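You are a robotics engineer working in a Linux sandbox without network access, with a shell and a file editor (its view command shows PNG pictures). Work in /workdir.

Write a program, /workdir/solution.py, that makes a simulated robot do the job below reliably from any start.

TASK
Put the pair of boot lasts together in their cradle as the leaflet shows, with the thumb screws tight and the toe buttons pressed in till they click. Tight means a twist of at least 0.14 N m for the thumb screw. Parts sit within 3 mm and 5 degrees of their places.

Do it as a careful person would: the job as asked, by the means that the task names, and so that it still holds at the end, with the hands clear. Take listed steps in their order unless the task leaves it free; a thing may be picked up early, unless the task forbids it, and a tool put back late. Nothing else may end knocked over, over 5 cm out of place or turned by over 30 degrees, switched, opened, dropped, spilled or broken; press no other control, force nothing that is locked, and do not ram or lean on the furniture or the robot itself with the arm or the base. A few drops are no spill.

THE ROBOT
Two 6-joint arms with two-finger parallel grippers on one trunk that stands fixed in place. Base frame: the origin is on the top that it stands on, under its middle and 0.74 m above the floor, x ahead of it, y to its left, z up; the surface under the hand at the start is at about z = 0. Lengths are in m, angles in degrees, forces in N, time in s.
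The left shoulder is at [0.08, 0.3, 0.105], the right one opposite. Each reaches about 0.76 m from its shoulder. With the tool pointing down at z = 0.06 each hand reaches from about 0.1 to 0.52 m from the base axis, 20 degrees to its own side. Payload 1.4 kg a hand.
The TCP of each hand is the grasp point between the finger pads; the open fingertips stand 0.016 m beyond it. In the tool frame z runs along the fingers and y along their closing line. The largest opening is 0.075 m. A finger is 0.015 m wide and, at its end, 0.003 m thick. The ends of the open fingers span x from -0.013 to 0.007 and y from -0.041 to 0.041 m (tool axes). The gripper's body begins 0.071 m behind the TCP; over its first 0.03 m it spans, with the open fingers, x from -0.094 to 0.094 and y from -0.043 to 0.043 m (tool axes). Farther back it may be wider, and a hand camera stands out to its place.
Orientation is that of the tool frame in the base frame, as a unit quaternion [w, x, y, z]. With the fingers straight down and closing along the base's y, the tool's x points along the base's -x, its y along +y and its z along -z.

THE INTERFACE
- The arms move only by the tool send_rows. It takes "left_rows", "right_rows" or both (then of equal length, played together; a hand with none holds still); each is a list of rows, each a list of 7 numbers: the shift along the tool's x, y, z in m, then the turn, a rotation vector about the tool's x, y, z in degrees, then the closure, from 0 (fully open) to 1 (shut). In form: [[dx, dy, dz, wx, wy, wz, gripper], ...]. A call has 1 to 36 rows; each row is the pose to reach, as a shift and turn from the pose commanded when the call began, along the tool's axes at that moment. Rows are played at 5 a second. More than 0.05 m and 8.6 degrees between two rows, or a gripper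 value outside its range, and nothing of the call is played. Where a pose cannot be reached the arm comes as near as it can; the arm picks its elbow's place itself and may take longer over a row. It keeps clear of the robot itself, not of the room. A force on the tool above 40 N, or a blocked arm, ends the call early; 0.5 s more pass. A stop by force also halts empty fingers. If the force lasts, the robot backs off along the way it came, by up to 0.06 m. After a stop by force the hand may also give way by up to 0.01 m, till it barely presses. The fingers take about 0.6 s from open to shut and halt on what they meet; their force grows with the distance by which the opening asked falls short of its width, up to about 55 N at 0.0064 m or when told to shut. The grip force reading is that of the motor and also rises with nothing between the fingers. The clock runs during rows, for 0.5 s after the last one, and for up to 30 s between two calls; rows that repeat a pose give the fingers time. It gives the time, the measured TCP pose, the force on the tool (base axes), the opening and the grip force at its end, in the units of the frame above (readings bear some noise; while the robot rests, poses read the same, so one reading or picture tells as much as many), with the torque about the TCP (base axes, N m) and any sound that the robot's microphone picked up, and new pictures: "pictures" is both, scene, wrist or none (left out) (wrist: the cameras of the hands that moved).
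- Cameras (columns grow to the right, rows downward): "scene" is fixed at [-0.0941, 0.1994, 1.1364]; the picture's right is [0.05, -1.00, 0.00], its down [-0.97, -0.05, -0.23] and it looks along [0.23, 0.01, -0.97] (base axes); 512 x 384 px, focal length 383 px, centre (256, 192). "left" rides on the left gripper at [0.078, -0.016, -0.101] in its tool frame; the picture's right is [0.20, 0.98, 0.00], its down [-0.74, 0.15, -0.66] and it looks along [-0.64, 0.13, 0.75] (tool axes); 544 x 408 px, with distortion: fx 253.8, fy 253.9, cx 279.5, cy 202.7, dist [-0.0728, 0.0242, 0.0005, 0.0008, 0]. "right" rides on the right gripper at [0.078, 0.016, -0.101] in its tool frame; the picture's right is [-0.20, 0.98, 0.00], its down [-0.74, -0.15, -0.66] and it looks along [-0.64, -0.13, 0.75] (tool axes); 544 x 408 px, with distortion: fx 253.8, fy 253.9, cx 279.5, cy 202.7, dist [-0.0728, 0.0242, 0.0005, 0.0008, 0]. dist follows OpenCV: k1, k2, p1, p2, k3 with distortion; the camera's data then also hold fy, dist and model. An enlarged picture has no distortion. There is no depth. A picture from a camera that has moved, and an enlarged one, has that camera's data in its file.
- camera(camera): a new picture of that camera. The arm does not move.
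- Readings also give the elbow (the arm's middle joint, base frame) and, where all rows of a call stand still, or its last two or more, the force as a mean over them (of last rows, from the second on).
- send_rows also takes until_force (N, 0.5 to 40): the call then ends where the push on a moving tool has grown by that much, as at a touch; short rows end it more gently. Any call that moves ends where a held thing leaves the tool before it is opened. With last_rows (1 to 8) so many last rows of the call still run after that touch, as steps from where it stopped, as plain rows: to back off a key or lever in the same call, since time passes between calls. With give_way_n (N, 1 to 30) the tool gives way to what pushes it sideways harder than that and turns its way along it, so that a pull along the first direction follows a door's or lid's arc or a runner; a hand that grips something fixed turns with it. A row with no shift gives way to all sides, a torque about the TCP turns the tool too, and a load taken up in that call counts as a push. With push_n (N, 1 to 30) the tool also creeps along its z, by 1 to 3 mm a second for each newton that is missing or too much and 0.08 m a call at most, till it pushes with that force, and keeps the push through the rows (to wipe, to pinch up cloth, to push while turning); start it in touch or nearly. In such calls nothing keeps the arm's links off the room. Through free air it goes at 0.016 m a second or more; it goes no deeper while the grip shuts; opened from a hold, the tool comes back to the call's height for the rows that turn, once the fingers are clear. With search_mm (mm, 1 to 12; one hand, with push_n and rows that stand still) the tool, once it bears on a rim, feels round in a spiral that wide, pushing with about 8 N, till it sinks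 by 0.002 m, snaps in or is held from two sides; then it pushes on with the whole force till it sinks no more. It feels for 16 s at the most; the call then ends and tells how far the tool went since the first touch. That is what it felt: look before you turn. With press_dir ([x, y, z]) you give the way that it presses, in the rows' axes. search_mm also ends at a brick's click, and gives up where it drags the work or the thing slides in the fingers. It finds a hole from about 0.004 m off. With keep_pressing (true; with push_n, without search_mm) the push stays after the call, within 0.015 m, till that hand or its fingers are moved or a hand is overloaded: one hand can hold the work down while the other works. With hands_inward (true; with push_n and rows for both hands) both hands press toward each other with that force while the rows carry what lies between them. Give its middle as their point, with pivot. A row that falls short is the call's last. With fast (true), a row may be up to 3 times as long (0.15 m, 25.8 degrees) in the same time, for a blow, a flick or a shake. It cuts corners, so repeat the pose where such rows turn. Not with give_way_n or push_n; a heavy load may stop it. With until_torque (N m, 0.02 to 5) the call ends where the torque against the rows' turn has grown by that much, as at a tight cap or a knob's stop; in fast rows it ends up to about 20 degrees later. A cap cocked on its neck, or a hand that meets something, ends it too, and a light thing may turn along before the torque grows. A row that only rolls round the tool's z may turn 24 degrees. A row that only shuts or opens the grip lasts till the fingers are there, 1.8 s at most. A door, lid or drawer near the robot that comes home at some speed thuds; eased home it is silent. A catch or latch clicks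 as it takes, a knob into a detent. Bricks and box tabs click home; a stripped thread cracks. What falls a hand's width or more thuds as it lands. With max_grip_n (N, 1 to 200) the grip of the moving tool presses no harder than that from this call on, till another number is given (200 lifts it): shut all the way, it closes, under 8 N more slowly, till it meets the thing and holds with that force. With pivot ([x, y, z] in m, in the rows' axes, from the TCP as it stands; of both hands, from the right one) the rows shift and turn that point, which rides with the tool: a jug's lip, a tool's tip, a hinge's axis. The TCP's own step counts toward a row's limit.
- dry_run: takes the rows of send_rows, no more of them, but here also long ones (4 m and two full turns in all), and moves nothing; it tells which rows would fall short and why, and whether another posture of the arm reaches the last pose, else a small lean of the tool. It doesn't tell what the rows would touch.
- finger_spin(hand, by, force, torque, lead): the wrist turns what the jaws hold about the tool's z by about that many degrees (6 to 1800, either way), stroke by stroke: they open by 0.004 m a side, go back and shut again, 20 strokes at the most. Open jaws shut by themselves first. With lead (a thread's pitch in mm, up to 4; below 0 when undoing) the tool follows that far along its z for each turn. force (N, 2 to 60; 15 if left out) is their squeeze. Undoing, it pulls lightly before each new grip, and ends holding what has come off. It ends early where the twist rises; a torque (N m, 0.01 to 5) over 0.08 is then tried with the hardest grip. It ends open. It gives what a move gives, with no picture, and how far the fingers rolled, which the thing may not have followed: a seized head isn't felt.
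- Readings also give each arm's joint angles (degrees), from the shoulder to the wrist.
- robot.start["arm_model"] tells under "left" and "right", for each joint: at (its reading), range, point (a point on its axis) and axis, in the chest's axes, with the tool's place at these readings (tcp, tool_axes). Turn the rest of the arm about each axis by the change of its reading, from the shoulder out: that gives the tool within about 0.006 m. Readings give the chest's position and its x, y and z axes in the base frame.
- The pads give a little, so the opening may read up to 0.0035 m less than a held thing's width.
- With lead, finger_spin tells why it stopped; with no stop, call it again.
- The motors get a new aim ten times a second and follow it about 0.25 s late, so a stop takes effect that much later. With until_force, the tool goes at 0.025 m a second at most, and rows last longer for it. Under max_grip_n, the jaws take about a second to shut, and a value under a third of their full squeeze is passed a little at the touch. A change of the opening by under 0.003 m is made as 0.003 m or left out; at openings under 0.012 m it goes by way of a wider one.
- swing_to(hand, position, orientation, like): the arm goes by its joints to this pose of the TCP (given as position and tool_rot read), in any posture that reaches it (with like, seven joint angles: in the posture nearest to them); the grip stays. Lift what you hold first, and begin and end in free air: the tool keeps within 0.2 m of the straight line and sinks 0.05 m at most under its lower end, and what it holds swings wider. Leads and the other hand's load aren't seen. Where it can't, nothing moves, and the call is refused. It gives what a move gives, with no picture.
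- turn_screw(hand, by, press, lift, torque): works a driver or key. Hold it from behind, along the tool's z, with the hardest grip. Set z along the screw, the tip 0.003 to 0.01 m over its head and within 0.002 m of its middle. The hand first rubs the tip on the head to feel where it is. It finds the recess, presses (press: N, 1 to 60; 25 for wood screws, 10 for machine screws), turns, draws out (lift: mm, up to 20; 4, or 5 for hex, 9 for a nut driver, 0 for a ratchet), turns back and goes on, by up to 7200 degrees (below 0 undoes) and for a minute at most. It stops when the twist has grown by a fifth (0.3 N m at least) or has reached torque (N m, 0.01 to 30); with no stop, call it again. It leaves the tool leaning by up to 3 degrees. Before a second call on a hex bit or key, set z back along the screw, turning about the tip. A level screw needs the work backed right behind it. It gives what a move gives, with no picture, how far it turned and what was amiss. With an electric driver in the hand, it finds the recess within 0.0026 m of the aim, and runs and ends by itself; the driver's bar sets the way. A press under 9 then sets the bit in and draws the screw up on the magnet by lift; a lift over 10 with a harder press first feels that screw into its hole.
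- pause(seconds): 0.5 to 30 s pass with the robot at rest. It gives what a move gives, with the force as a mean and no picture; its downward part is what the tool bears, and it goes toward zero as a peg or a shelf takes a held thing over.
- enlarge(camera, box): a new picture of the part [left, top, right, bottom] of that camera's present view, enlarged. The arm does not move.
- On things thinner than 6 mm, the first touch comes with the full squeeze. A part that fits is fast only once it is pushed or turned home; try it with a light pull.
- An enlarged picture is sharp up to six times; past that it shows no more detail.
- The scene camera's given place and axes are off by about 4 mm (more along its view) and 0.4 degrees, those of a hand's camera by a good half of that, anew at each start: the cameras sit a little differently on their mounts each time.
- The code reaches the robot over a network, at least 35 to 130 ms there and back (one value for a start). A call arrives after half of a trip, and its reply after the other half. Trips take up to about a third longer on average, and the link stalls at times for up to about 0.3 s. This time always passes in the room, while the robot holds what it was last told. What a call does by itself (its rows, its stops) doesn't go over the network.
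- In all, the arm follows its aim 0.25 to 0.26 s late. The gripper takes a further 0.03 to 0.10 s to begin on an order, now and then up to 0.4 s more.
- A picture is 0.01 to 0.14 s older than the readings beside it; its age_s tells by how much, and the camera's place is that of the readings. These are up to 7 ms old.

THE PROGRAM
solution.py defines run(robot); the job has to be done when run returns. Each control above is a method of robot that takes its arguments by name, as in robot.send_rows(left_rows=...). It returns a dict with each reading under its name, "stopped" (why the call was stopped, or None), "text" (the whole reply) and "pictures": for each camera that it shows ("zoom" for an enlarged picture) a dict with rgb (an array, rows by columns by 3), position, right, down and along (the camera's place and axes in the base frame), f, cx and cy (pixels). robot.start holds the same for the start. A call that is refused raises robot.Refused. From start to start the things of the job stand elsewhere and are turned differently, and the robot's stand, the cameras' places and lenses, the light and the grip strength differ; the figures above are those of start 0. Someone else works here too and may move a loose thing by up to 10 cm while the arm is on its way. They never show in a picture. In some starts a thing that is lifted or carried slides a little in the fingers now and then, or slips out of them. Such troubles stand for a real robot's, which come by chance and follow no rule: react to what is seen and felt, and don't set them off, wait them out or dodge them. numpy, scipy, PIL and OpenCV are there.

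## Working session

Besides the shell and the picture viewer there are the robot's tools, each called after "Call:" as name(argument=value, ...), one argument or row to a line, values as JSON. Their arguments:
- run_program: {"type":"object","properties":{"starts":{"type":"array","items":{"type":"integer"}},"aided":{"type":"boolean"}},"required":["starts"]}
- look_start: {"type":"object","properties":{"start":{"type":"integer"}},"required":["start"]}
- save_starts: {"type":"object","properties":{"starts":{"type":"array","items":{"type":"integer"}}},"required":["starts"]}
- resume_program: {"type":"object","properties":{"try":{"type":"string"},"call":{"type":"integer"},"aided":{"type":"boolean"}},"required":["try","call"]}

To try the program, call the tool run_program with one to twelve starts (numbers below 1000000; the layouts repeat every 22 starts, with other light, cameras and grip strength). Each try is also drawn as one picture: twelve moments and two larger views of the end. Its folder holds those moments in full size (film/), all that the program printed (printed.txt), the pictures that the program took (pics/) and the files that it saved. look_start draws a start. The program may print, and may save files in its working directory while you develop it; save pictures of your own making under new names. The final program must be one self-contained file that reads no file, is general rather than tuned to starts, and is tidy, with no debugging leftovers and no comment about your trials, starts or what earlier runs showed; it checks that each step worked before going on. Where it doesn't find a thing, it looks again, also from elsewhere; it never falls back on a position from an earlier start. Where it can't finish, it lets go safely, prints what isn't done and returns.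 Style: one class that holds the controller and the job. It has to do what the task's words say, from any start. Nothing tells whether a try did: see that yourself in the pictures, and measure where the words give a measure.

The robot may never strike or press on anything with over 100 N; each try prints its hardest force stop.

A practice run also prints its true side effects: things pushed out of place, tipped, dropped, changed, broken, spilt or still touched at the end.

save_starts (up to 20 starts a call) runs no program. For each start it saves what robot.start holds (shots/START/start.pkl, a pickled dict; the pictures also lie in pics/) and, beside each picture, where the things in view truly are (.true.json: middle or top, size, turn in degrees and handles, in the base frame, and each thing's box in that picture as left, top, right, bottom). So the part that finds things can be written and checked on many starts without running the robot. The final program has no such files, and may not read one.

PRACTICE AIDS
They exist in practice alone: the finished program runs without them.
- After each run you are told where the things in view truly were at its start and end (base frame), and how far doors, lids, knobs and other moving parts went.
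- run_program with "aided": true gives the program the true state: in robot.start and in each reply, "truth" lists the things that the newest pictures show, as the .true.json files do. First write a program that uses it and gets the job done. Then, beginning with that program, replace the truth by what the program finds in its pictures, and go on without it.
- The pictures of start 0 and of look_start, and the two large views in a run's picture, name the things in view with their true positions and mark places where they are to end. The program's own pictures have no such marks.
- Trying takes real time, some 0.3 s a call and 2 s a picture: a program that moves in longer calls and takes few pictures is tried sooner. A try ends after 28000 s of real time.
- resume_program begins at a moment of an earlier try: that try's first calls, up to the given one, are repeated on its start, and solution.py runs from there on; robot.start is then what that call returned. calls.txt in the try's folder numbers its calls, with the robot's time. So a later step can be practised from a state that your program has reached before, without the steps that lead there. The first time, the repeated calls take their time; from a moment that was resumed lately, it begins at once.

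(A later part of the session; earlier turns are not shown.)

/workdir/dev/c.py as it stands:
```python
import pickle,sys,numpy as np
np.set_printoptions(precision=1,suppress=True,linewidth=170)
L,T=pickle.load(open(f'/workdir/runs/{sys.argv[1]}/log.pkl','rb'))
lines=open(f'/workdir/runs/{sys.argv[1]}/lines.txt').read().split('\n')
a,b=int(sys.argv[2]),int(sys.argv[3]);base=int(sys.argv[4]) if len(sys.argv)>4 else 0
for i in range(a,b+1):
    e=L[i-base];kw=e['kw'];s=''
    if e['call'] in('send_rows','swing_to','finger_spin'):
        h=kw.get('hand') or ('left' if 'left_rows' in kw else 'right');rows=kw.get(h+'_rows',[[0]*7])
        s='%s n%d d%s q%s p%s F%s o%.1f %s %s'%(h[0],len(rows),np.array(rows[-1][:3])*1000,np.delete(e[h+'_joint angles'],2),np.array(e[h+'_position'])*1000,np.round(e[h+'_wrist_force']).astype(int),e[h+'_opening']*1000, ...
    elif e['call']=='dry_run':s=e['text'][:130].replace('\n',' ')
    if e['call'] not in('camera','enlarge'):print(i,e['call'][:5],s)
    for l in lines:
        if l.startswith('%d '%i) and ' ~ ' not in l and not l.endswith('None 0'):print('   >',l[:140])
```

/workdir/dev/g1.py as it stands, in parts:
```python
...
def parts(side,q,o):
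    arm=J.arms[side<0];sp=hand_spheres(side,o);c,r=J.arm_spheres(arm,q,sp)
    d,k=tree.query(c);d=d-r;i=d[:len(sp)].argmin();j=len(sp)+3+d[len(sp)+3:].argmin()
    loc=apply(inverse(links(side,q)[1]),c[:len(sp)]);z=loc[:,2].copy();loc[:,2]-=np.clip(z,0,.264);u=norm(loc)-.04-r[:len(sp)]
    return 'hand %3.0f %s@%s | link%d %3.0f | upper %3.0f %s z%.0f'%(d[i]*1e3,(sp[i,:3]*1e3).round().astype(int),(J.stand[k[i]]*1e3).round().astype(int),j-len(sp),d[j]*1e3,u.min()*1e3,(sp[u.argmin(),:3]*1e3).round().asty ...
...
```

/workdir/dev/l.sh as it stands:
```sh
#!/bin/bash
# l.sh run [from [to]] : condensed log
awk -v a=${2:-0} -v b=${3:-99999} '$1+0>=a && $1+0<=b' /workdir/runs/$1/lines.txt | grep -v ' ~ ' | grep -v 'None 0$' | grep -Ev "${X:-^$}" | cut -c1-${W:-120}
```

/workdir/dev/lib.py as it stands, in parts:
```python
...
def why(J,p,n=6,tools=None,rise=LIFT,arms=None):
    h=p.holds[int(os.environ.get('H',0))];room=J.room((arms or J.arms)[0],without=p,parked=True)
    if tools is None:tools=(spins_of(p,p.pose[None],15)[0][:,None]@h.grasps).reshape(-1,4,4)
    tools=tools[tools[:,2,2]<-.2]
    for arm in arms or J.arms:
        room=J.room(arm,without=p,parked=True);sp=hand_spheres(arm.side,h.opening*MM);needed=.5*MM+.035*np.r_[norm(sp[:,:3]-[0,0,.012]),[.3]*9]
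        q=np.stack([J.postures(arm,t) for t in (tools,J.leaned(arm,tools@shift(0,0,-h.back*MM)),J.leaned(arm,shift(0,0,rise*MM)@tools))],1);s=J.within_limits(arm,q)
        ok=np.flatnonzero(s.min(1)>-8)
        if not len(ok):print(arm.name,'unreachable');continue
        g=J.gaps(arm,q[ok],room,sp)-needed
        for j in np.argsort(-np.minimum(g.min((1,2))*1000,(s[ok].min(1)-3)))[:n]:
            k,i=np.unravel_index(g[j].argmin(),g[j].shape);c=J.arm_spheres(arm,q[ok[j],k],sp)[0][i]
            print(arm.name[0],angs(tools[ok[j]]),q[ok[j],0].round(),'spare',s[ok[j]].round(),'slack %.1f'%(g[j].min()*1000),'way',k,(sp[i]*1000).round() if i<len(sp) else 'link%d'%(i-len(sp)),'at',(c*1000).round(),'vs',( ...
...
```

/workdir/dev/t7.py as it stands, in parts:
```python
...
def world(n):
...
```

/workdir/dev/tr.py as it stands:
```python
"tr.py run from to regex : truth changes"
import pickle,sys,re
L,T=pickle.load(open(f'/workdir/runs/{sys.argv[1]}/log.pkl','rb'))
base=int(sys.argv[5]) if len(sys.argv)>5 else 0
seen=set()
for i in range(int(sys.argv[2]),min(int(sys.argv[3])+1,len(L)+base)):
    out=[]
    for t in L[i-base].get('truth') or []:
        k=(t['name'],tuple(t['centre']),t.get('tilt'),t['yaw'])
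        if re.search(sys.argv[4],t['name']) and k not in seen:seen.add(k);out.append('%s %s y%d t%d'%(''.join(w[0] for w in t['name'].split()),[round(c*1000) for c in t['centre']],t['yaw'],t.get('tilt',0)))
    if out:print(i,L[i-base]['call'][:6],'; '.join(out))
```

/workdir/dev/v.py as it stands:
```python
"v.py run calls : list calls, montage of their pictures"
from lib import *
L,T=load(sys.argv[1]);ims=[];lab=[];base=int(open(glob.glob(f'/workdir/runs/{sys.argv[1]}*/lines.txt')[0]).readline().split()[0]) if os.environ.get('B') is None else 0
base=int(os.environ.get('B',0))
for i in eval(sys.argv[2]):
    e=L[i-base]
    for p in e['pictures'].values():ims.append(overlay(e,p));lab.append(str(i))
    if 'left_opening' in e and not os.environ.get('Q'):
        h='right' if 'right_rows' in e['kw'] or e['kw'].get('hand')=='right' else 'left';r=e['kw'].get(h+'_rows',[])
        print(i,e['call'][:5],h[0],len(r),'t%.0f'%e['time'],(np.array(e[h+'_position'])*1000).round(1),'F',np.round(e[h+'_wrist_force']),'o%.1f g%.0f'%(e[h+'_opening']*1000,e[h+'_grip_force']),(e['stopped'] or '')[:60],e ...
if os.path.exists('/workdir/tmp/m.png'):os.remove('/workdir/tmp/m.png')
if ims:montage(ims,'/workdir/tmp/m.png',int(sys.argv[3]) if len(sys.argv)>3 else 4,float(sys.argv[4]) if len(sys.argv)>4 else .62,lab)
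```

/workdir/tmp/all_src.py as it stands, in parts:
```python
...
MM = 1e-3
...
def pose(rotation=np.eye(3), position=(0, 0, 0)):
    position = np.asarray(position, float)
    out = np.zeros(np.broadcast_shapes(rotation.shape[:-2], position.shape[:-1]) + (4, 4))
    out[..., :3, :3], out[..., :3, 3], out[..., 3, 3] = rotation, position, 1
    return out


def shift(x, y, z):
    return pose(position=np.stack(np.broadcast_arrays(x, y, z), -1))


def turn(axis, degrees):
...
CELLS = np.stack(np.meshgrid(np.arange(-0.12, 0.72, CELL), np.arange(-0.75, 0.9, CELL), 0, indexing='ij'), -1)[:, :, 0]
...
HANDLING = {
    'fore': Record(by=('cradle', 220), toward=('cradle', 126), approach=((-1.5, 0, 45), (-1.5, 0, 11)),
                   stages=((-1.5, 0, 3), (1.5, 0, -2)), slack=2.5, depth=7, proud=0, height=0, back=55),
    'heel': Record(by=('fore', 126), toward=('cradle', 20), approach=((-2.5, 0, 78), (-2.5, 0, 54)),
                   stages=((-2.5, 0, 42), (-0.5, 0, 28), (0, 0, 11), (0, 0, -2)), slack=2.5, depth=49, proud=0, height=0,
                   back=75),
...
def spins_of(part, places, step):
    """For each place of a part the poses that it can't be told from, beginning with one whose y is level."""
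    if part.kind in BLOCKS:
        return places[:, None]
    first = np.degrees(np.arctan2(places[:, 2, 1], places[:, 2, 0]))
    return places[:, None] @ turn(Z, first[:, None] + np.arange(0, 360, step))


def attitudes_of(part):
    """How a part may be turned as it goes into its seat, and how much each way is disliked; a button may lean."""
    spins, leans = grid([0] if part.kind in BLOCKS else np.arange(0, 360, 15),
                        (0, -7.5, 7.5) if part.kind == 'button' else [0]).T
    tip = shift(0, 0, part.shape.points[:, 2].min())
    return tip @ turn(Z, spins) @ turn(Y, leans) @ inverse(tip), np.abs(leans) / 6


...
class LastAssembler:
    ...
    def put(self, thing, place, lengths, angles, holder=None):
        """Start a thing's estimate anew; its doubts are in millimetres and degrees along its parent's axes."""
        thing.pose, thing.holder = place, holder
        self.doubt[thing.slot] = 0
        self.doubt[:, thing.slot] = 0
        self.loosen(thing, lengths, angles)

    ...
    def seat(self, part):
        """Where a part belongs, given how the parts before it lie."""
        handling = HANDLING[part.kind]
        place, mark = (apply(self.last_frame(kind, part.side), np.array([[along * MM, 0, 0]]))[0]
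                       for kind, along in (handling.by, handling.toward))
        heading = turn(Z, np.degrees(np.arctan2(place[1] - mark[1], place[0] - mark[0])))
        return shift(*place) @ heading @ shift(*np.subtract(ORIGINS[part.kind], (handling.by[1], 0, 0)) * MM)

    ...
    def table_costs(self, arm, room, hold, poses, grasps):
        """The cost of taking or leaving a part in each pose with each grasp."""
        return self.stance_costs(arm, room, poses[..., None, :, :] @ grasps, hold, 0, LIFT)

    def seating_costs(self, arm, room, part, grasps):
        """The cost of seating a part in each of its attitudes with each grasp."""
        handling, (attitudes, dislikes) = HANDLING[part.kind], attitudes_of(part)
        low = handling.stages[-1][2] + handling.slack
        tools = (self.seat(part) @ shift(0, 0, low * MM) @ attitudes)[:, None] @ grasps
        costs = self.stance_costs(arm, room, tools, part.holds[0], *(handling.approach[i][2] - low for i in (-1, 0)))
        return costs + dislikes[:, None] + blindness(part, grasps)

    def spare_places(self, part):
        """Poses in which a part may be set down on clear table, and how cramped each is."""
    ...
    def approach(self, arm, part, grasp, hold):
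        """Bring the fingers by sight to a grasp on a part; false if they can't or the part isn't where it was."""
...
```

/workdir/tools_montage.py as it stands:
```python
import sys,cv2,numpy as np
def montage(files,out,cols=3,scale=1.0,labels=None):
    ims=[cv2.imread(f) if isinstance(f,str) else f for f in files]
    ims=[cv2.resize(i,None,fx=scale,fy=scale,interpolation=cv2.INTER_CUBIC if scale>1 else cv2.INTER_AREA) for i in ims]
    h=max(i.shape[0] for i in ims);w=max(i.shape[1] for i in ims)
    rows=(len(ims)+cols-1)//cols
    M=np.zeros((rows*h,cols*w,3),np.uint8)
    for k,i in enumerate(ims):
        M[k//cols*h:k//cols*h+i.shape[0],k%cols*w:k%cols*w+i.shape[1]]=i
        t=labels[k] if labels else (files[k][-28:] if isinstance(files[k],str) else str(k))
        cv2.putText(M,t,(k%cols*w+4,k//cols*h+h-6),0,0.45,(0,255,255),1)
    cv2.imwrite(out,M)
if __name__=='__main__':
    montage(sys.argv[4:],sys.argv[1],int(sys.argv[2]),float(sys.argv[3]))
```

```bash
cd /workdir/dev; python3 tr.py 027_start2 111 243 'left (fore|heel)' | cut -c1-150 | head -30; python3 c.py 027_start2 129 134 | cut -c1-150;python3 c.py 027_start2 140 145 | cut -c1-150; python3 v.py 027_start2 '[128,131,146,171]' 2 1
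```

```text
111 camera lf [277, 121, 36] y180 t0; lhp [417, -14, 49] y-177 t0
119 send_r lhp [417, -13, 49] y-177 t0
120 send_r lhp [410, -7, 77] y-177 t4
123 send_r lhp [399, 120, 121] y-179 t3
125 send_r lhp [402, 117, 105] y-180 t1
126 send_r lhp [403, 118, 105] y-179 t1
127 send_r lhp [404, 118, 108] y-179 t0
130 send_r lhp [402, 117, 96] y-179 t0
132 send_r lhp [402, 118, 84] y-179 t0
133 send_r lhp [401, 117, 68] y-179 t0
134 send_r lhp [403, 117, 107] y-179 t1
136 send_r lhp [403, 118, 109] y-179 t0
137 send_r lhp [403, 118, 107] y-179 t0
138 send_r lhp [404, 117, 108] y-179 t0
140 send_r lf [277, 121, 36] y-180 t0; lhp [403, 118, 100] y-179 t0
142 send_r lhp [403, 118, 84] y-179 t2
143 send_r lhp [403, 118, 67] y-179 t2
144 send_r lhp [403, 118, 57] y-179 t2
145 send_r lhp [403, 120, 106] y-179 t3
147 send_r lhp [403, 116, 108] y-179 t0
150 send_r lhp [403, 117, 108] y-179 t0
152 send_r lhp [406, 116, 102] y-179 t1
154 send_r lhp [402, 117, 103] y-179 t1
156 send_r lhp [404, 119, 106] y-179 t1
157 send_r lhp [406, 116, 110] y-179 t0
158 send_r lhp [403, 117, 105] y-180 t1
160 send_r lhp [405, 118, 109] y-179 t0
161 send_r lhp [405, 118, 108] y-179 t0
163 send_r lhp [405, 118, 100] y-179 t0
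165 send_r lhp [412, 119, 90] y-179 t10
   > 129 aim left heel True 0.6 (cc lh rh rf li)
130 send_ l n6 d[ 6.7 -0.1 11.9] q[28.4 14.9 93.1 52.9 98.3 30. ] p[397.4 120.1 100.9] F[ 1 -1 -4] o58.5  
   > 131 stage (-2.5 0 42) [-0.4 0.2 41.4 0.0 -0.2 -0.1]
132 send_ l n6 d[ 7.7  2.2 15. ] q[28.5 14.9 95.8 50.  98.7 30.4] p[397.3 120.3  88.8] F[ 0  1 -5] o58.5  
   > 132 stage (-0.5 0 28) [-0.9 -0.1 30.3 -0.0 0.3 0.3]
133 send_ l n6 d[ 7.9  0.8 16.7] q[28.6 15.4 98.9 46.4 98.5 30.2] p[396.8 119.8  72.9] F[-1  1 -5] o58.5  
   > 133 stage (0 0 11) [-0.4 0.8 14.5 0.1 0.3 -0.1]
134 send_ l n8 d[-22.   -0.3 -43.9] q[28.1 15.3 89.9 56.1 98.4 30. ] p[399.3 121.5 112.6] F[ 1  0 -6] o58.5  
140 send_ l n6 d[ 7.4  0.5 13.1] q[28.3 14.6 92.6 53.2 98.6 30.2] p[399.1 120.9 104.7] F[ 1  0 -2] o58.5  
   > 141 stage (-2.5 0 42) [-2.5 -0.7 45.4 0.0 0.2 0.3]
142 send_ l n6 d[ 9.8 -1.9 13.4] q[28.6 14.8 96.1 49.5 98.7 30.2] p[397.6 119.8  88.6] F[ 2  0 -4] o58.5  
   > 142 stage (-0.5 0 28) [-1.5 0.7 30.0 0.0 0.5 0.0]
143 send_ l n6 d[ 5.6  3.6 16.2] q[28.5 15.5 99.1 46.  98.7 30. ] p[398.2 120.5  71.5] F[ 1  0 -5] o58.5  
   > 143 stage (0 0 11) [-1.5 -0.1 13.3 -0.1 0.4 -0.1]
144 send_ l n5 d[ 5.4 -0.1 12. ] q[ 28.4  15.8 100.9  43.7  98.4  29.9] p[398.3 120.3  61.8] F[ 0  0 -4] o58.5  
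   > 144 stage (0 0 -2) [-1.6 0.6 4.0 0.2 0.4 -0.3]
145 send_ l n9 d[-27.8  -0.7 -56.5] q[27.7 14.7 90.9 55.3 98.2 29.9] p[399.3 124.1 111.8] F[-1  0 -7] o58.5  
```

View /workdir/tmp/m.png

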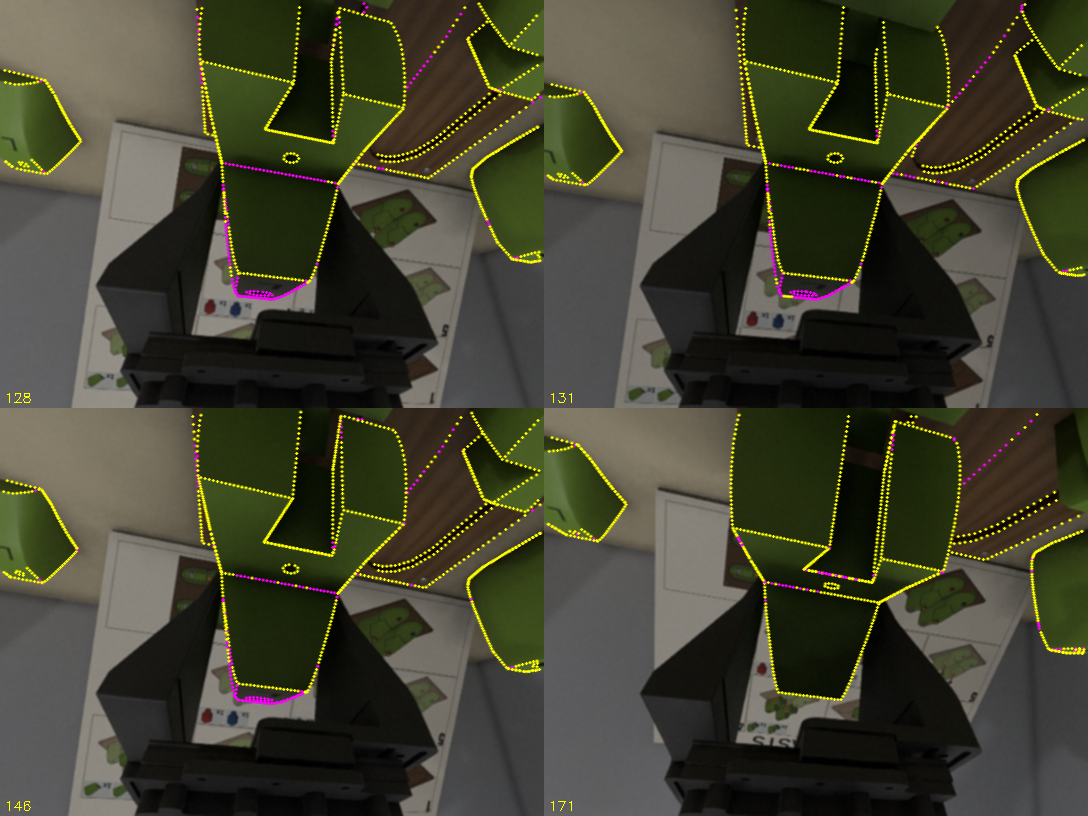

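```bash
cd /workdir/dev; X='snap|DONE' ./l.sh 027_start2 356 474 | cut -c1-100; python3 tr.py 027_start2 362 400 'screw' | cut -c1-100 | head -24
```

```text
356 move left screw (right 1.6 True 34 0)
367 closed left screw 0.02 [0.0008 0.0004 -0.0000 -0.0049 -0.0023 0.0014]
370 in hand [0.94 -0.89 -0.91 0.73 -0.44 0.10]
374 aim left screw True 12.7 (cc li ls)
379 aim left screw True 3.4 (cc li ls)
384 aim left screw True 2.1 (cc li ls)
388 stage (0 0 47) [0.2 0.3 44.6 0.3 -0.1 165.1]
389 stage (0 0 36) [-0.2 -0.3 42.0 0.5 0.9 165.0]
392 aim left screw True 2.5 (cc li ls)
396 aim left screw True 2.3 (cc li ls)
400 stage (0 0 47) [-0.1 -0.4 46.0 -0.1 0.6 165.1]
401 stage (0 0 36) [-0.6 -0.7 41.5 1.0 1.5 165.1]
404 aim left screw True 3.1 (cc li ls)
409 aim left screw True 2.8 (cc li ls)
413 stage (0 0 47) [-1.0 1.9 46.6 -0.2 0.2 165.0]
414 stage (0 0 36) [-1.2 2.0 41.7 1.3 1.1 164.7]
417 aim left screw True 2.2 (li ls)
422 aim left screw True 1.2 (cc li ls)
425 stage (0 0 47) [-1.5 -0.6 47.7 -0.0 -0.0 164.8]
426 stage (0 0 36) [-0.9 -1.0 40.7 0.6 0.5 165.3]
429 aim left screw True 1.9 (cc li ls)
434 aim left screw True 1.3 (cc li ls)
438 stage (0 0 47) [0.5 -0.1 49.6 -0.1 1.0 164.4]
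441 aim left screw True 2.8 (cc li ls)
446 aim left screw True 1.1 (li ls)
448 stage (0 0 47) [1.5 -0.0 46.3 0.0 0.8 165.1]
449 stage (0 0 36) [0.6 0.7 40.5 1.9 1.2 164.8]
452 aim left screw True 5.1 (cc li ls)
457 aim left screw True 2.1 (cc li ls)
460 stage (0 0 47) [-0.4 0.9 48.1 0.0 -0.3 165.1]
461 stage (0 0 36) [-0.8 1.2 40.2 0.6 0.7 165.1]
474 move left screw (right 1.8 True 34 0)
362 camera ts [106, -125, 7] y-179 t81
367 send_r ts [103, -126, 8] y-177 t81
368 send_r ts [104, -127, 53] y-177 t81
372 send_r ts [373, 129, 165] y-175 t1
375 send_r ts [381, 121, 150] y-176 t1
376 send_r ts [376, 124, 153] y-175 t1
377 send_r ts [376, 125, 149] y-176 t1
380 send_r ts [376, 124, 150] y-176 t1
381 send_r ts [376, 124, 149] y-175 t1
382 send_r ts [376, 124, 150] y-175 t1
385 send_r ts [378, 121, 151] y-176 t1
386 send_r ts [379, 121, 150] y-176 t1
387 send_r ts [378, 121, 154] y-176 t1
388 send_r ts [377, 122, 137] y-175 t1
389 send_r ts [377, 123, 136] y-176 t2
390 send_r ts [377, 122, 147] y-175 t1
393 send_r ts [377, 121, 149] y-175 t1
394 send_r ts [378, 122, 152] y-176 t2
397 send_r ts [377, 120, 153] y-176 t1
398 send_r ts [377, 124, 149] y-175 t1
400 send_r ts [376, 123, 140] y-175 t1
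```

```bash
cd /workdir/dev; python3 v.py 027_start2 '[369,373,374,378,379,383]' 3 0.8; python3 c.py 027_start2 348 372 | cut -c1-150
```

```text
   > 348 seated? right instep [2.1 0.2 1.1 0.7 -1.6 -0.0]
   > 348 snap right instep t 448
   > 348 DONE right instep
349 dry_r every row is in reach
350 send_ l n9 d[ -90.6   43.7 -259.7] q[ -1.6 -10.3  59.3  70.   86.7   1.1] p[366.8 298.3 416.2] F[ 0 -1  0] o71.5  
   > 350 move left screw (right 1.8 True 34 0)
351 send_ r n3 d[0. 0. 0.] q[ 20.7 -13.1  64.4  65.6  92.   -0.5] p[ 349.8 -196.9  414.6] F[1 0 1] o33.8  
352 dry_r every row is in reach
353 send_ r n17 d[396.  133.1 -14.5] q[ 68.4 -26.8 136.8  59.1  80.1 -53. ] p[ 128.8 -142.5   68.7] F[-1  0  0] o33.8  
   > 355 left screw [0.11 -0.15 0.01] 0.79 3
   > 356 move left screw (right 1.6 True 34 0)
357 dry_r every row is in reach
358 send_ r n2 d[-7.1  9.2 -2.2] q[ 71.7 -29.9 137.8  58.8  80.7 -48.9] p[ 118.5 -142.2   72.4] F[0 0 1] o33.8  
361 send_ r n6 d[-0.5  3.6 27.5] q[ 74.4 -27.3 142.1  51.8  81.9 -46.5] p[ 114.6 -135.2   47.8] F[ 0 -1  0] o33.8  
364 send_ r n5 d[-1.4  3.8 20.7] q[ 75.8 -25.3 145.7  46.1  81.4 -45.3] p[ 109.4 -131.1   28. ] F[0 0 0] o33.8  
365 send_ r n3 d[ 2.6 -4.5 -2.2] q[ 75.3 -25.6 145.9  45.8  81.9 -45.7] p[ 112.4 -131.3   28. ] F[1 1 1] o33.8  
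366 send_ r n2 d[-0.9  3.1 -0. ] q[ 75.2 -25.9 145.9  46.   81.5 -45.1] p[ 110.6 -132.    28.5] F[ 0 -1  0] o33.8  
367 send_ r n3 d[0. 0. 0.] q[ 75.1 -26.  146.   46.   81.3 -45.2] p[ 110.4 -131.8   28.7] F[0 1 0] o20.0  
   > 367 closed left screw 0.02 [0.0008 0.0004 -0.0000 -0.0049 -0.0023 0.0014]
368 send_ r n6 d[-12.   -4.5 -45.9] q[ 74.7 -28.3 136.7  57.9  81.3 -45.9] p[ 111.9 -133.4   74. ] F[0 0 0] o20.0  
   > 370 in hand [0.94 -0.89 -0.91 0.73 -0.44 0.10]
371 dry_r every row is in reach
372 send_ r n15 d[-141.1 -350.4  -72.8] q[ 75.9  51.3  45.4  74.  158.1 -98. ] p[347.2 141.1 208. ] F[1 2 0] o20.0  
```

View /workdir/tmp/m.png

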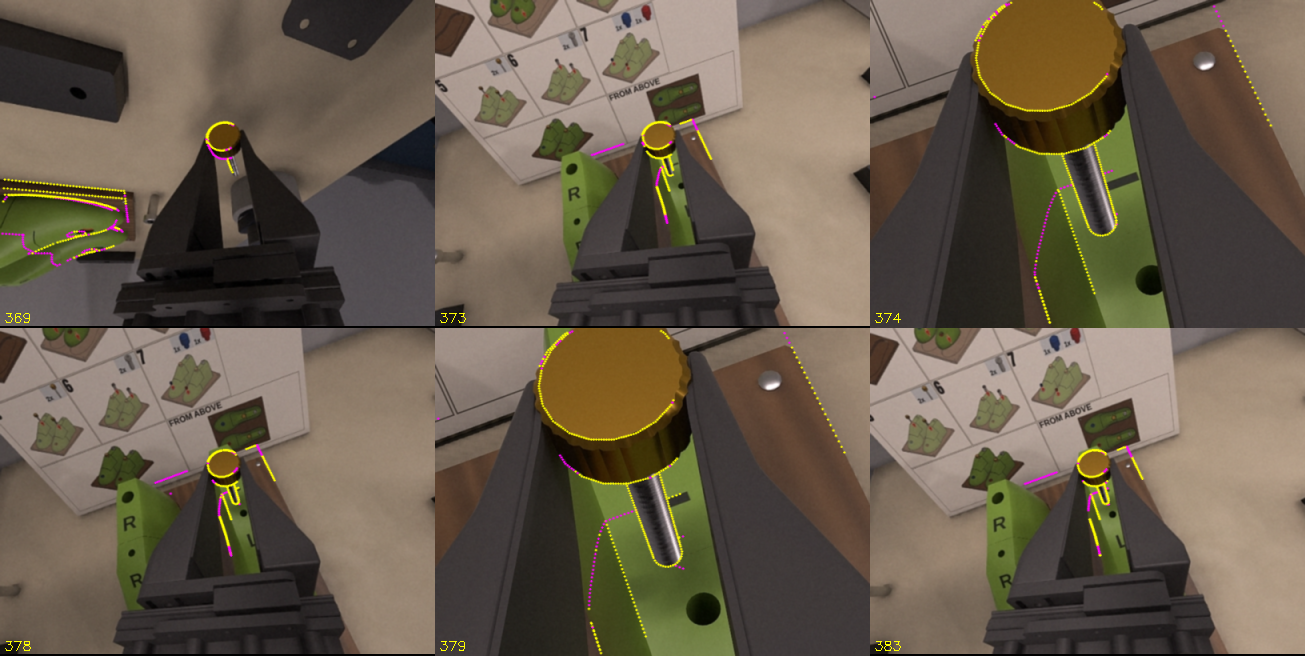

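```bash
cd /workdir/dev; X='snap|DONE' ./l.sh 027_start2 807 1100 | cut -c1-100 | awk 'NR<48'; python3 tr.py 027_start2 826 876 'red' | cut -c1-100 | tr '\n' ';' | sed 's/send_r rtb//g'; python3 v.py 027_start2 '[823,824,828,829,833,834]' 3 0.8
```

```text
807 move left button (right 4.3 True 24 0)
817 closed left button 0.0125 [-0.0006 0.0004 0.0003 0.0008 -0.0012 0.0038]
820 in hand [-0.71 -0.52 -0.01 0.47 -1.11 0.22]
824 aim left button True 22 (cc)
829 aim left button True 4 (cc lb)
833 aim left button True 2 (cc lb)
837 stage (0 0 -1.5) [-0.4 -0.7 4.4 -1.0 -1.0 -179.9]
840 aim left button True 0.3 (cc lb)
842 aim left button True 0.6 (cc lb)
843 feel
844 pushed 8 None [243.2 128.1 55.5] (-6.8 0.2 9.4)
846 stage (0 0 -1.5) [-2.9 -2.8 4.5 1.7 1.9 179.9]
849 aim left button True 4.1 (cc lb)
854 aim left button True 2 (cc rh li lb)
857 feel
858 pushed 8 None [240.3 130.9 56.7] (-2.6 -3.1 9.5)
860 stage (0 0 -1.5) [-1.0 -2.8 5.3 -2.0 -1.9 -179.8]
863 aim left button True 7.3 (cc lf rf li lb)
868 aim left button True 4.5 (cc lf rf li ri)
872 stage (0 0 -1.5) [-0.3 0.2 0.6 0.1 0.0 -179.8]
877 lean [-2.9 0.3 -0.7 -3.4 -3.9 -3.3 -2.5 -2.0 -2.8 -2.3 -3.4 -2.7 -0.5]
879 seated? left button [4.9 -1.3 2.3 1.1 44.8 0.3]
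882 lean [2.2 5.0 0.7 1.8 1.1 0.6 0.6 -1.3 -2.0 -0.7 -1.2 -1.1 3.7]
884 seated? left button [4.8 -1.2 3.2 0.5 41.9 -0.1]
884 move left button (right 2.6 True 24 0)
895 closed left button 0 [-0.0030 -0.0021 0.0017 -0.0066 0.0044 -0.0061]
826  [258, 121, 66] y174 t3;827  [258, 125, 67] y174 t3;830  [258, 119, 63] y174 t3;831  [259, 122, 67] y174 t3;834  [258, 122, 63] y174 t3;835  [258, 122, 66] y174 t3;836  [258, 124, 66] y174 t3;837  [259, 124, 58] y174 t3;838  [259, 122, 65] y174 t3;843  [260, 124, 58] y173 t3;844  [261, 124, 58] y173 t11;845 swing_ rtb [262, 125, 58] y174 t12;846  [263, 126, 59] y173 t3;847  [262, 122, 62] y173 t3;850  [260, 119, 62] y174 t3;851  [260, 123, 66] y174 t2;852  [259, 120, 62] y174 t3;855  [259, 122, 63] y174 t2;856  [258, 121, 62] y174 t2;857  [259, 121, 57] y174 t3;858  [259, 125, 57] y172 t11;859 swing_ rtb [260, 126, 57] y172 t12;860  [261, 126, 58] y174 t3;861  [262, 121, 64] y173 t3;864  [254, 124, 61] y174 t2;865  [258, 122, 62] y174 t2;866  [256, 123, 65] y174 t2;869  [253, 124, 60] y173 t2;870  [255, 121, 58] y173 t2;871  [255, 126, 64] y173 t1;872  [256, 123, 50] y173 t2;873  [255, 122, 50] y173 t2;874  [248, 124, 46] y-173 t58;875  [248, 124, 46] y-171 t58;834 send_ r 2 t1162 [228.9 135.   85. ] F [ 0.  1. -0.] o12.5 g58  
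```

View /workdir/tmp/m.png

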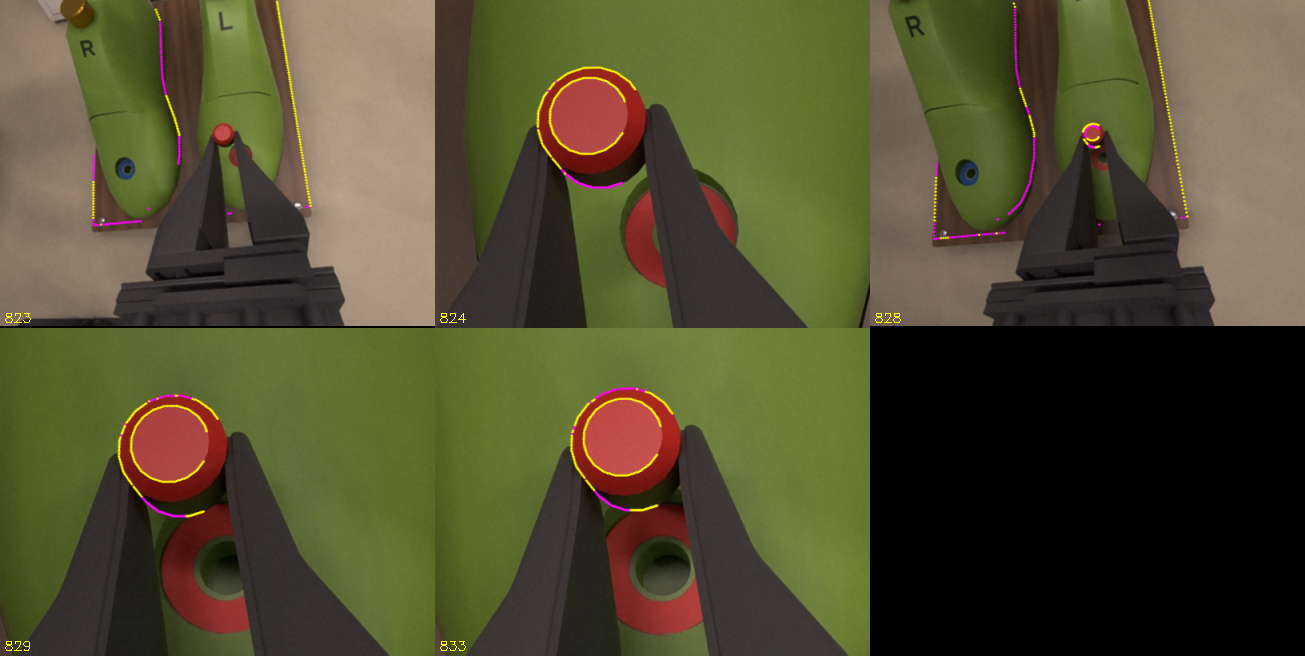

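```bash
cd /workdir/dev; X='snap|DONE' ./l.sh 027_start17 227 350 | cut -c1-100 | awk 'NR<40'; X='aim|stage|in hand|closed|snap|DONE' W=260 ./l.sh 027_start17 384 1100 | sed 's/stopped in row//;s/(.* hand): the torque grew by the amount asked; the commanded pose is now the measured one/TQ/' | cut -c1-120;  X='aim|stage|in hand|closed|snap|DONE|stroke' ./l.sh 027_start5 652 1100 | cut -c1-100 | head -40
```

```text
227 seated? right heel [-1.7 0.1 0.2 0.1 -0.0 -0.3]
298 instep ((r 0.86) (l 0.61))
303 instep ((r 0.86) (l 0.54))
315 instep ((l 0.88) (l 0.72) (r 0.52) (r 0.49))
317 move left instep (right 1.2 True 72 0)
325 closed left instep 0.0562 [-0.0005 -0.0003 0.0006 -0.0023 -0.0024 -0.0016]
327 in hand [-0.14 -0.05 1.47 0.11 0.36 -0.20]
330 aim left instep True 25.9 (cc rh lf rf li lb)
334 aim left instep True 4.6 (cc rh lf rf li lb)
338 aim left instep True 2.4 (cc rh lf rf li)
342 aim left instep True 2.1 (cc rh lf rf li)
344 stage (-1 0 13) [-0.0 0.2 14.1 -0.1 -0.0 0.1]
345 stage (-0.5 0 5) [0.0 0.5 4.9 0.1 -0.2 -0.0]
346 stage (0 0 -2) [0.56 0.23 0.03 0.02 -0.09 -0.02]
350 seated? left instep [1.9 -0.6 1.3 -0.5 -1.0 0.1]
384 seated? right instep [2.0 0.5 1.3 0.9 -2.1 -0.4]
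386 move left screw (right 1.7 True 34 0)
422 seated? left screw [-0.1 0.4 4.3 0.3 -0.0 0.1]
422 over left screw right 14
439 stroke False 0 13 0.0207 (None (0.14 -0.02 0) (-0.3 -1.7 -0.1)) [0.36 -0.48 -1.41] 4.28
446 stroke False 130 13 0.0211 (None (0.11 0.05 0.04) (0.7 -1.5 0)) [0.02 -0.11 -1.31] 3.88
452 stroke False 260 13 0.0211 (None (0.02 0.01 0.01) (-0.9 -1.7 0)) [0.13 -0.37 -0.91] 3.42
458 stroke False 390 13 0.0207 (None (0.02 0.04 0.02) (-0.1 -0.9 -0.3)) [0.50 -0.61 -0.53] 3.18
464 stroke False 520 13 0.0209 (None (0.01 0.05 -0.01) (0 -1.7 -0.3)) [1.7 -1.0 -0.8] 2.82
468 stroke False 650 13 0.0209 (None (-0.01 0.01 0.08) (1.5 1.3 0.7)) [0.07 -0.34 -0.21] 2.46
472 stroke False 780 13 0.0205 (None (-0.02 -0.02 0.02) (-0.4 -2.4 -1.4)) [0.68 -0.69 -0.34] 2.1
477 stroke False 910 6 0.0209 TQ (0.06 0.11 0.02) (-0.4 0.3 0.7)) [-0.1 0.5 -1.7] 1.74
483 stroke 1 970 5 0.0201 (None (0.1 0.07 0.01) (0.1 -0.8 -0.2)) [-0.6 1.5 -0.1] 1.48
487 stroke False 1020 13 0.0207 (None (0.06 0 -0.02) (-0.6 -1.4 0.1)) [0.36 -0.09 -0.38] 1.34
491 stroke False 1150 13 0.0207 (None (-0.03 0.03 -0.01) (-0.8 -1.2 -0.4)) [-0.5 -0.3 -1.8] 0.977
495 stroke False 1280 13 0.0211 (None (0.08 0 0.03) (-0.2 -1.4 0.5)) [-0.73 0.65 -0.87] 0.616
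500 stroke False 1410 5 0.0211 TQ (0.03 0.03 -0.03) (0.1 -0.4 0.1)) [-0.6 1.5 -0.8] 0.255
507 stroke 1 1460 1 0.0205 TQ (0.08 0.02 0.02) (1.1 -0.4 0.7)) [-1.01 -0.21 -0.64] 0.443
516 stroke 2 1490 0 0.0205 TQ (0.04 -0.02 -0.04) (-0.8 0.2 0)) [-1.06 -0.10 0.27] 0.352
520 proud left screw [0.15 -0.20 -0.11]
522 move right screw (left 8.5 False 14 0)
547 move right screw (left 1.3 True 34 0)
580 left thimble [0.15 0.19 0.04] 0.74 1
581 seated? right screw [-1.0 -0.1 4.2 0.2 0.1 -0.0]
581 over right screw left 23
596 stroke False 0 22 0.0207 (None (0 -0.03 0.02) (1.8 0.6 2.8)) [-0.76 -0.43 -0.80] 3.91
602 stroke False 220 22 0.0205 (None (-0.08 -0.04 -0.01) (2.4 -1.1 2.3)) [-1.6 -1.1 -0.6] 3.42
608 stroke False 440 22 0.0209 (None (0.02 0.08 0.04) (1.6 -0.2 0.6)) [-1.5 -1.2 -0.8] 2.88
612 stroke False 660 22 0.0209 (None (0.04 0.08 0) (1.4 0.8 1.4)) [-2.0 -0.9 -0.2] 2.27
619 stroke False 880 22 0.0205 (None (-0.01 0.02 0.03) (1.9 0 0.3)) [-2.3 -1.4 -1.7] 1.66
624 stroke False 1100 22 0.0207 (None (-0.04 -0.01 0) (0.4 0.4 1.2)) [-1.8 -0.6 0.0] 1.05
629 stroke False 1320 13 0.0211 TQ (-0.06 0.02 -0.04) (-0.1 0.5 -0.3)) [-1.13 0.00 -0.49] 0.436
638 stroke 1 1450 1 0.0203 TQ (-0.09 -0.01 -0.05) (-0.1 -0.1 0.4)) [0.67 1.30 1.27] -0.56
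645 stroke 2 1480 0 0.0201 TQ (-0.09 -0.12 -0.03) (0.8 -0.1 0)) [1.1 1.8 -0.3] 0.0196
649 proud right screw [0.5 -0.5 2.1]
649 over right screw left 23
665 stroke False 0 1 0.0205 TQ (0.03 -0.11 -0.04) (-0.2 -1.6 1.4)) [-0.78 1.44 -1.46] 0.0184
675 stroke 1 30 0 0.0205 TQ (-0.04 -0.17 -0.05) (1 0.1 0.7)) [-1.7 0.9 -0.8] 0.00226
652 seated? right thimble [0.2 -0.2 -0.3 0.0 1.5 0.0]
665 move left button (left 33.5 False 24 0)
702 move left button (left 33.5 False 24 0)
740 move left button (left 33.5 False 24 0)
778 move left button (left 33.5 False 24 0)
815 move left button (left 33.4 False 24 0)
852 move left button (left 33.5 False 24 0)
869 slipped left button [0.21 0.12 0.05]
873 left button [0.22 0.15 0.01] 0.63 3
885 move left button (left 33.5 False 24 0)
924 move left button (left 33.5 False 24 0)
```

```bash
cd /workdir/dev; export OMP_NUM_THREADS=1 OPENBLAS_NUM_THREADS=1; cat > t14.py <<'E'
from t7 import *
n=int(sys.argv[1]);J=world(n);p=J.parts[int(sys.argv[2])]
for o in J.parts:
    if o is not p:J.put(o,J.seat(o),1,1);o.seated=True
    if o.kind=='fore' and o.side==-1:J.clear[:,(CELLS[:,0,0]>-.03)&(CELLS[:,0,0]<.64)]|=(CELLS[0,:,1]<J.wall)&(CELLS[0,:,1]>J.cradle.pose[1,3]-.3)
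if p.pose is None:J.put(p,shift(.3,J.cradle.pose[1,3]-.2,.007)@turn(Y,90),1,1)
h=p.holds[0];rel=np.degrees(np.arctan2(h.grasps[:,0,2],-h.grasps[:,2,2])).round(1)
np.set_printoptions(precision=1)
for arm in J.arms:
    room=J.room(arm,without=p,parked=True)
    c=J.seating_costs(arm,room,p,h.grasps).min(0)
    print(arm.name,'seat',{float(r):round(float(c[rel==r].min()),1) for r in np.unique(rel) if np.isfinite(c[rel==r].min())})
    places,cr=J.spare_places(p);spins=spins_of(p,places[:300],180)
    c=J.table_costs(arm,room,h,spins,h.grasps).min((0,1))
    print(arm.name,'table',{float(r):round(float(c[rel==r].min()),1) for r in np.unique(rel) if np.isfinite(c[rel==r].min())})
hd=HANDLING[p.kind];low=hd.stages[-1][2]+hd.slack
for r in eval(sys.argv[3]):
    print('rel',r);tools=((J.seat(p)@shift(0,0,low*MM)@attitudes_of(p)[0])[:,None]@h.grasps[rel==r]).reshape(-1,4,4)
    why(J,p,2,tools,hd.approach[0][2]-low)
E
sed -i 's/\[.3\]\*9\]$/[.3]*9,-1\/70]/; s/c=J.arm_spheres(arm,q\[ok\[j\],k\],sp)\[0\]\[i\]/c=J.arm_spheres(arm,q[ok[j],k],sp)[0][min(i,len(sp)+8)]/' lib.py; python3 t14.py 5 10 '[-45,-37.5,37.5,45]';  python3 t14.py 18 10 '[-45,37.5]'
```

```text
left seat {-15.0: 2.0, -7.5: 2.3, 0.0: 0.9, 7.5: 1.0, 15.0: 0.8, 22.5: 0.9, 30.0: 1.6, 37.5: 2.3}
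left table {-120.0: 0.8, -112.5: 0.7, -105.0: 0.6, -97.5: 0.5, -90.0: 0.4, -82.5: 0.5, -75.0: 0.6, -67.5: 0.7, -60.0: 0.8, -52.5: 0.9, -45.0: 1.1, 60.0: 0.8, 67.5: 0.7, 75.0: 0.6, 82.5: 0.5, 90.0: 0.4, 97.5: 0.5, 105.0: 0.6, 112.5: 0.7, 120.0: 0.8, 127.5: 0.9, 135.0: 1.1}
right seat {}
right table {-120.0: 0.8, -112.5: 0.7, -105.0: 0.6, -97.5: 0.5, -90.0: 0.4, -82.5: 0.5, -75.0: 0.6, -67.5: 0.7, -60.0: 0.8, -52.5: 0.9, -45.0: 1.1, 60.0: 0.8, 67.5: 0.7, 75.0: 0.6, 82.5: 0.5, 90.0: 0.4, 97.5: 0.5, 105.0: 0.6, 112.5: 0.7, 120.0: 0.8, 127.5: 0.9, 135.0: 1.1}
rel -45
left seat {-37.5: 1.6, -30.0: 1.4, -22.5: 2.1, -15.0: 1.6, -7.5: 1.9, 0.0: 0.8, 7.5: 0.6, 15.0: 0.7, 22.5: 1.1, 30.0: 1.3, 37.5: 1.5, 45.0: 4.1}
left table {-120.0: 0.8, -112.5: 0.7, -105.0: 0.6, -97.5: 0.5, -90.0: 0.4, -82.5: 0.5, -75.0: 0.6, -67.5: 0.7, -60.0: 0.8, -52.5: 0.9, -45.0: 1.1, 60.0: 0.8, 67.5: 0.7, 75.0: 0.6, 82.5: 0.5, 90.0: 0.4, 97.5: 0.5, 105.0: 0.6, 112.5: 0.7, 120.0: 0.8, 127.5: 0.9, 135.0: 1.1}
right seat {}
right table {-120.0: 0.8, -112.5: 0.7, -105.0: 0.6, -97.5: 0.5, -90.0: 0.4, -82.5: 0.5, -75.0: 0.6, -67.5: 0.7, -60.0: 0.8, -52.5: 0.9, -45.0: 1.1, 60.0: 0.8, 67.5: 0.7, 75.0: 0.6, 82.5: 0.5, 90.0: 0.4, 97.5: 0.5, 105.0: 0.6, 112.5: 0.7, 120.0: 0.8, 127.5: 0.9, 135.0: 1.1}
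rel -45Traceback (most recent call last):
  File "/workdir/dev/t14.py", line 19, in <module>
    why(J,p,2,tools,hd.approach[0][2]-low)
    ~~~^^^^^^^^^^^^^^^^^^^^^^^^^^^^^^^^^^^
  File "/workdir/dev/lib.py", line 89, in why
    g=J.gaps(arm,q[ok],room,sp)-needed
      ~~~~~~^^^^^^^^^^^^^^^^^^^
  File "/workdir/tmp/all_src.py", line 1123, in gaps
    return np.c_[free - radii, guard_gap(postures - arm.errors[OFFSET]) + GUARD_DOUBT]
           ~~~~~^^^^^^^^^^^^^^^^^^^^^^^^^^^^^^^^^^^^^^^^^^^^^^^^^^^^^^^^^^^^^^^^^^^^^^
    res = self.concatenate(tuple(objs), axis=axis)
ValueError: all the input arrays must have same number of dimensions, but the array at index 0 has 3 dimension(s) and the array at index 1 has 2 dimension(s)
Traceback (most recent call last):
  File "/workdir/dev/t14.py", line 19, in <module>
    why(J,p,2,tools,hd.approach[0][2]-low)
    ~~~^^^^^^^^^^^^^^^^^^^^^^^^^^^^^^^^^^^
  File "/workdir/dev/lib.py", line 89, in why
    g=J.gaps(arm,q[ok],room,sp)-needed
      ~~~~~~^^^^^^^^^^^^^^^^^^^
  File "/workdir/tmp/all_src.py", line 1123, in gaps
    return np.c_[free - radii, guard_gap(postures - arm.errors[OFFSET]) + GUARD_DOUBT]
           ~~~~~^^^^^^^^^^^^^^^^^^^^^^^^^^^^^^^^^^^^^^^^^^^^^^^^^^^^^^^^^^^^^^^^^^^^^^
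ValueError: all the input arrays must have same number of dimensions, but the array at index 0 has 3 dimension(s) and the array at index 1 has 2 dimension(s)
```

```bash
cd /workdir/dev; export OMP_NUM_THREADS=1 OPENBLAS_NUM_THREADS=1; sed -i 's/g=J.gaps(arm,q\[ok\],room,sp)-needed/g=J.gaps(arm,q[ok].reshape(-1,6),room,sp).reshape(len(ok),3,-1)-needed/; s/-1\/70\]/-1\/70]/' lib.py; sed -i '/print(arm.name,.table/d;/print(arm.name,.seat/d' t14.py; python3 t14.py 5 10 '[-45,60]';  python3 t14.py 18 10 '[-45,60]'; sed -i 's/why(J,p,2/why(J,p,3/' t14.py
```

```text
rel -45
l tilt 37 roll 0 [ 74. -18. 150.  67. 122. -56.] spare [21.  8. 10.] slack -1.0 way 0 [-2. 14. 14.  2.] at [209. 262.  48.] vs [210. 260.  46.]
l tilt 45 roll 0 [ 70.   1. 143.  69. 123. -40.] spare [19.  8.  8.] slack -1.3 way 0 [-8. 15.  9.  3.] at [208. 256.  47.] vs [208. 258.  46.]
r tilt 45 roll 0 [ 61.  62.  45.  57.  47. 113.] spare [ 5. 10.  5.] slack -9.6 way 0 [-40.  26. -58.  14.] at [274. 235.  70.] vs [276. 242.  68.]
r tilt 45 roll 0 [ 61.  62.  45.  58.  47. 112.] spare [ 6. 10.  6.] slack -10.0 way 0 [-28.  23. -34.  11.] at [255. 250.  63.] vs [253. 247.  64.]
rel 60
l tilt -52 roll 0 [ 61. -41. 154.  68. 142.  91.] spare [10. -5. 10.] slack -3.3 way 0 [  4. -15.   9.   3.] at [208. 260.  45.] vs [208. 260.  46.]
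l tilt -52 roll 0 [ 62. -40. 153.  70. 142.  94.] spare [10. -7.  9.] slack -1.8 way 0 [  4. -15.   9.   3.] at [206. 258.  47.] vs [206. 258.  45.]
r tilt -52 roll 0 [ 66.  65.  28.  62.  42. -58.] spare [26. 15. 32.] slack -0.9 way 0 [  4. -15.   9.   3.] at [213. 280.  51.] vs [213. 280.  48.]
r tilt -59 roll 0 [ 84.  39.  85.   2. 123.  22.] spare [55. 52. 55.] slack -1.0 way 0 [  5. -14.  14.   2.] at [210. 262.  45.] vs [210. 260.  46.]
rel -45
l tilt 45 roll 0 [-63. -28. 160.  51.  45.  86.] spare [15. 17. 16.] slack -0.0 way 0 [ -2. -14.  14.   2.] at [255. 335.  47.] vs [256. 336.  45.]
l tilt 37 roll 0 [-55. -34. 157.  53.  53.  96.] spare [16. 17. 16.] slack -0.2 way 0 [ -2. -14.  14.   2.] at [256. 335.  48.] vs [258. 334.  46.]
right unreachable
rel 60
l tilt -59 roll 0 [ 36. -38. 156.  47. 149.  73.] spare [18.  9. 18.] slack -1.0 way 0 [  5. -14.  14.   2.] at [260. 312.  45.] vs [260. 310.  46.]
l tilt -52 roll 0 [ 28. -40. 154.  46. 139.  63.] spare [19. 18. 19.] slack -1.1 way 0 [  5. -14.  14.   2.] at [260. 312.  47.] vs [260. 310.  46.]
r tilt -59 roll 0 [ 80.  52.  62.  11. 119.  19.] spare [59. 56. 54.] slack -1.0 way 0 [  5. -14.  14.   2.] at [260. 312.  45.] vs [260. 310.  46.]
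r tilt -52 roll 0 [ 79.  59.  44.  30. 116.  22.] spare [42. 55. 29.] slack -1.1 way 0 [  5. -14.  14.   2.] at [260. 312.  47.] vs [260. 310.  46.]
```

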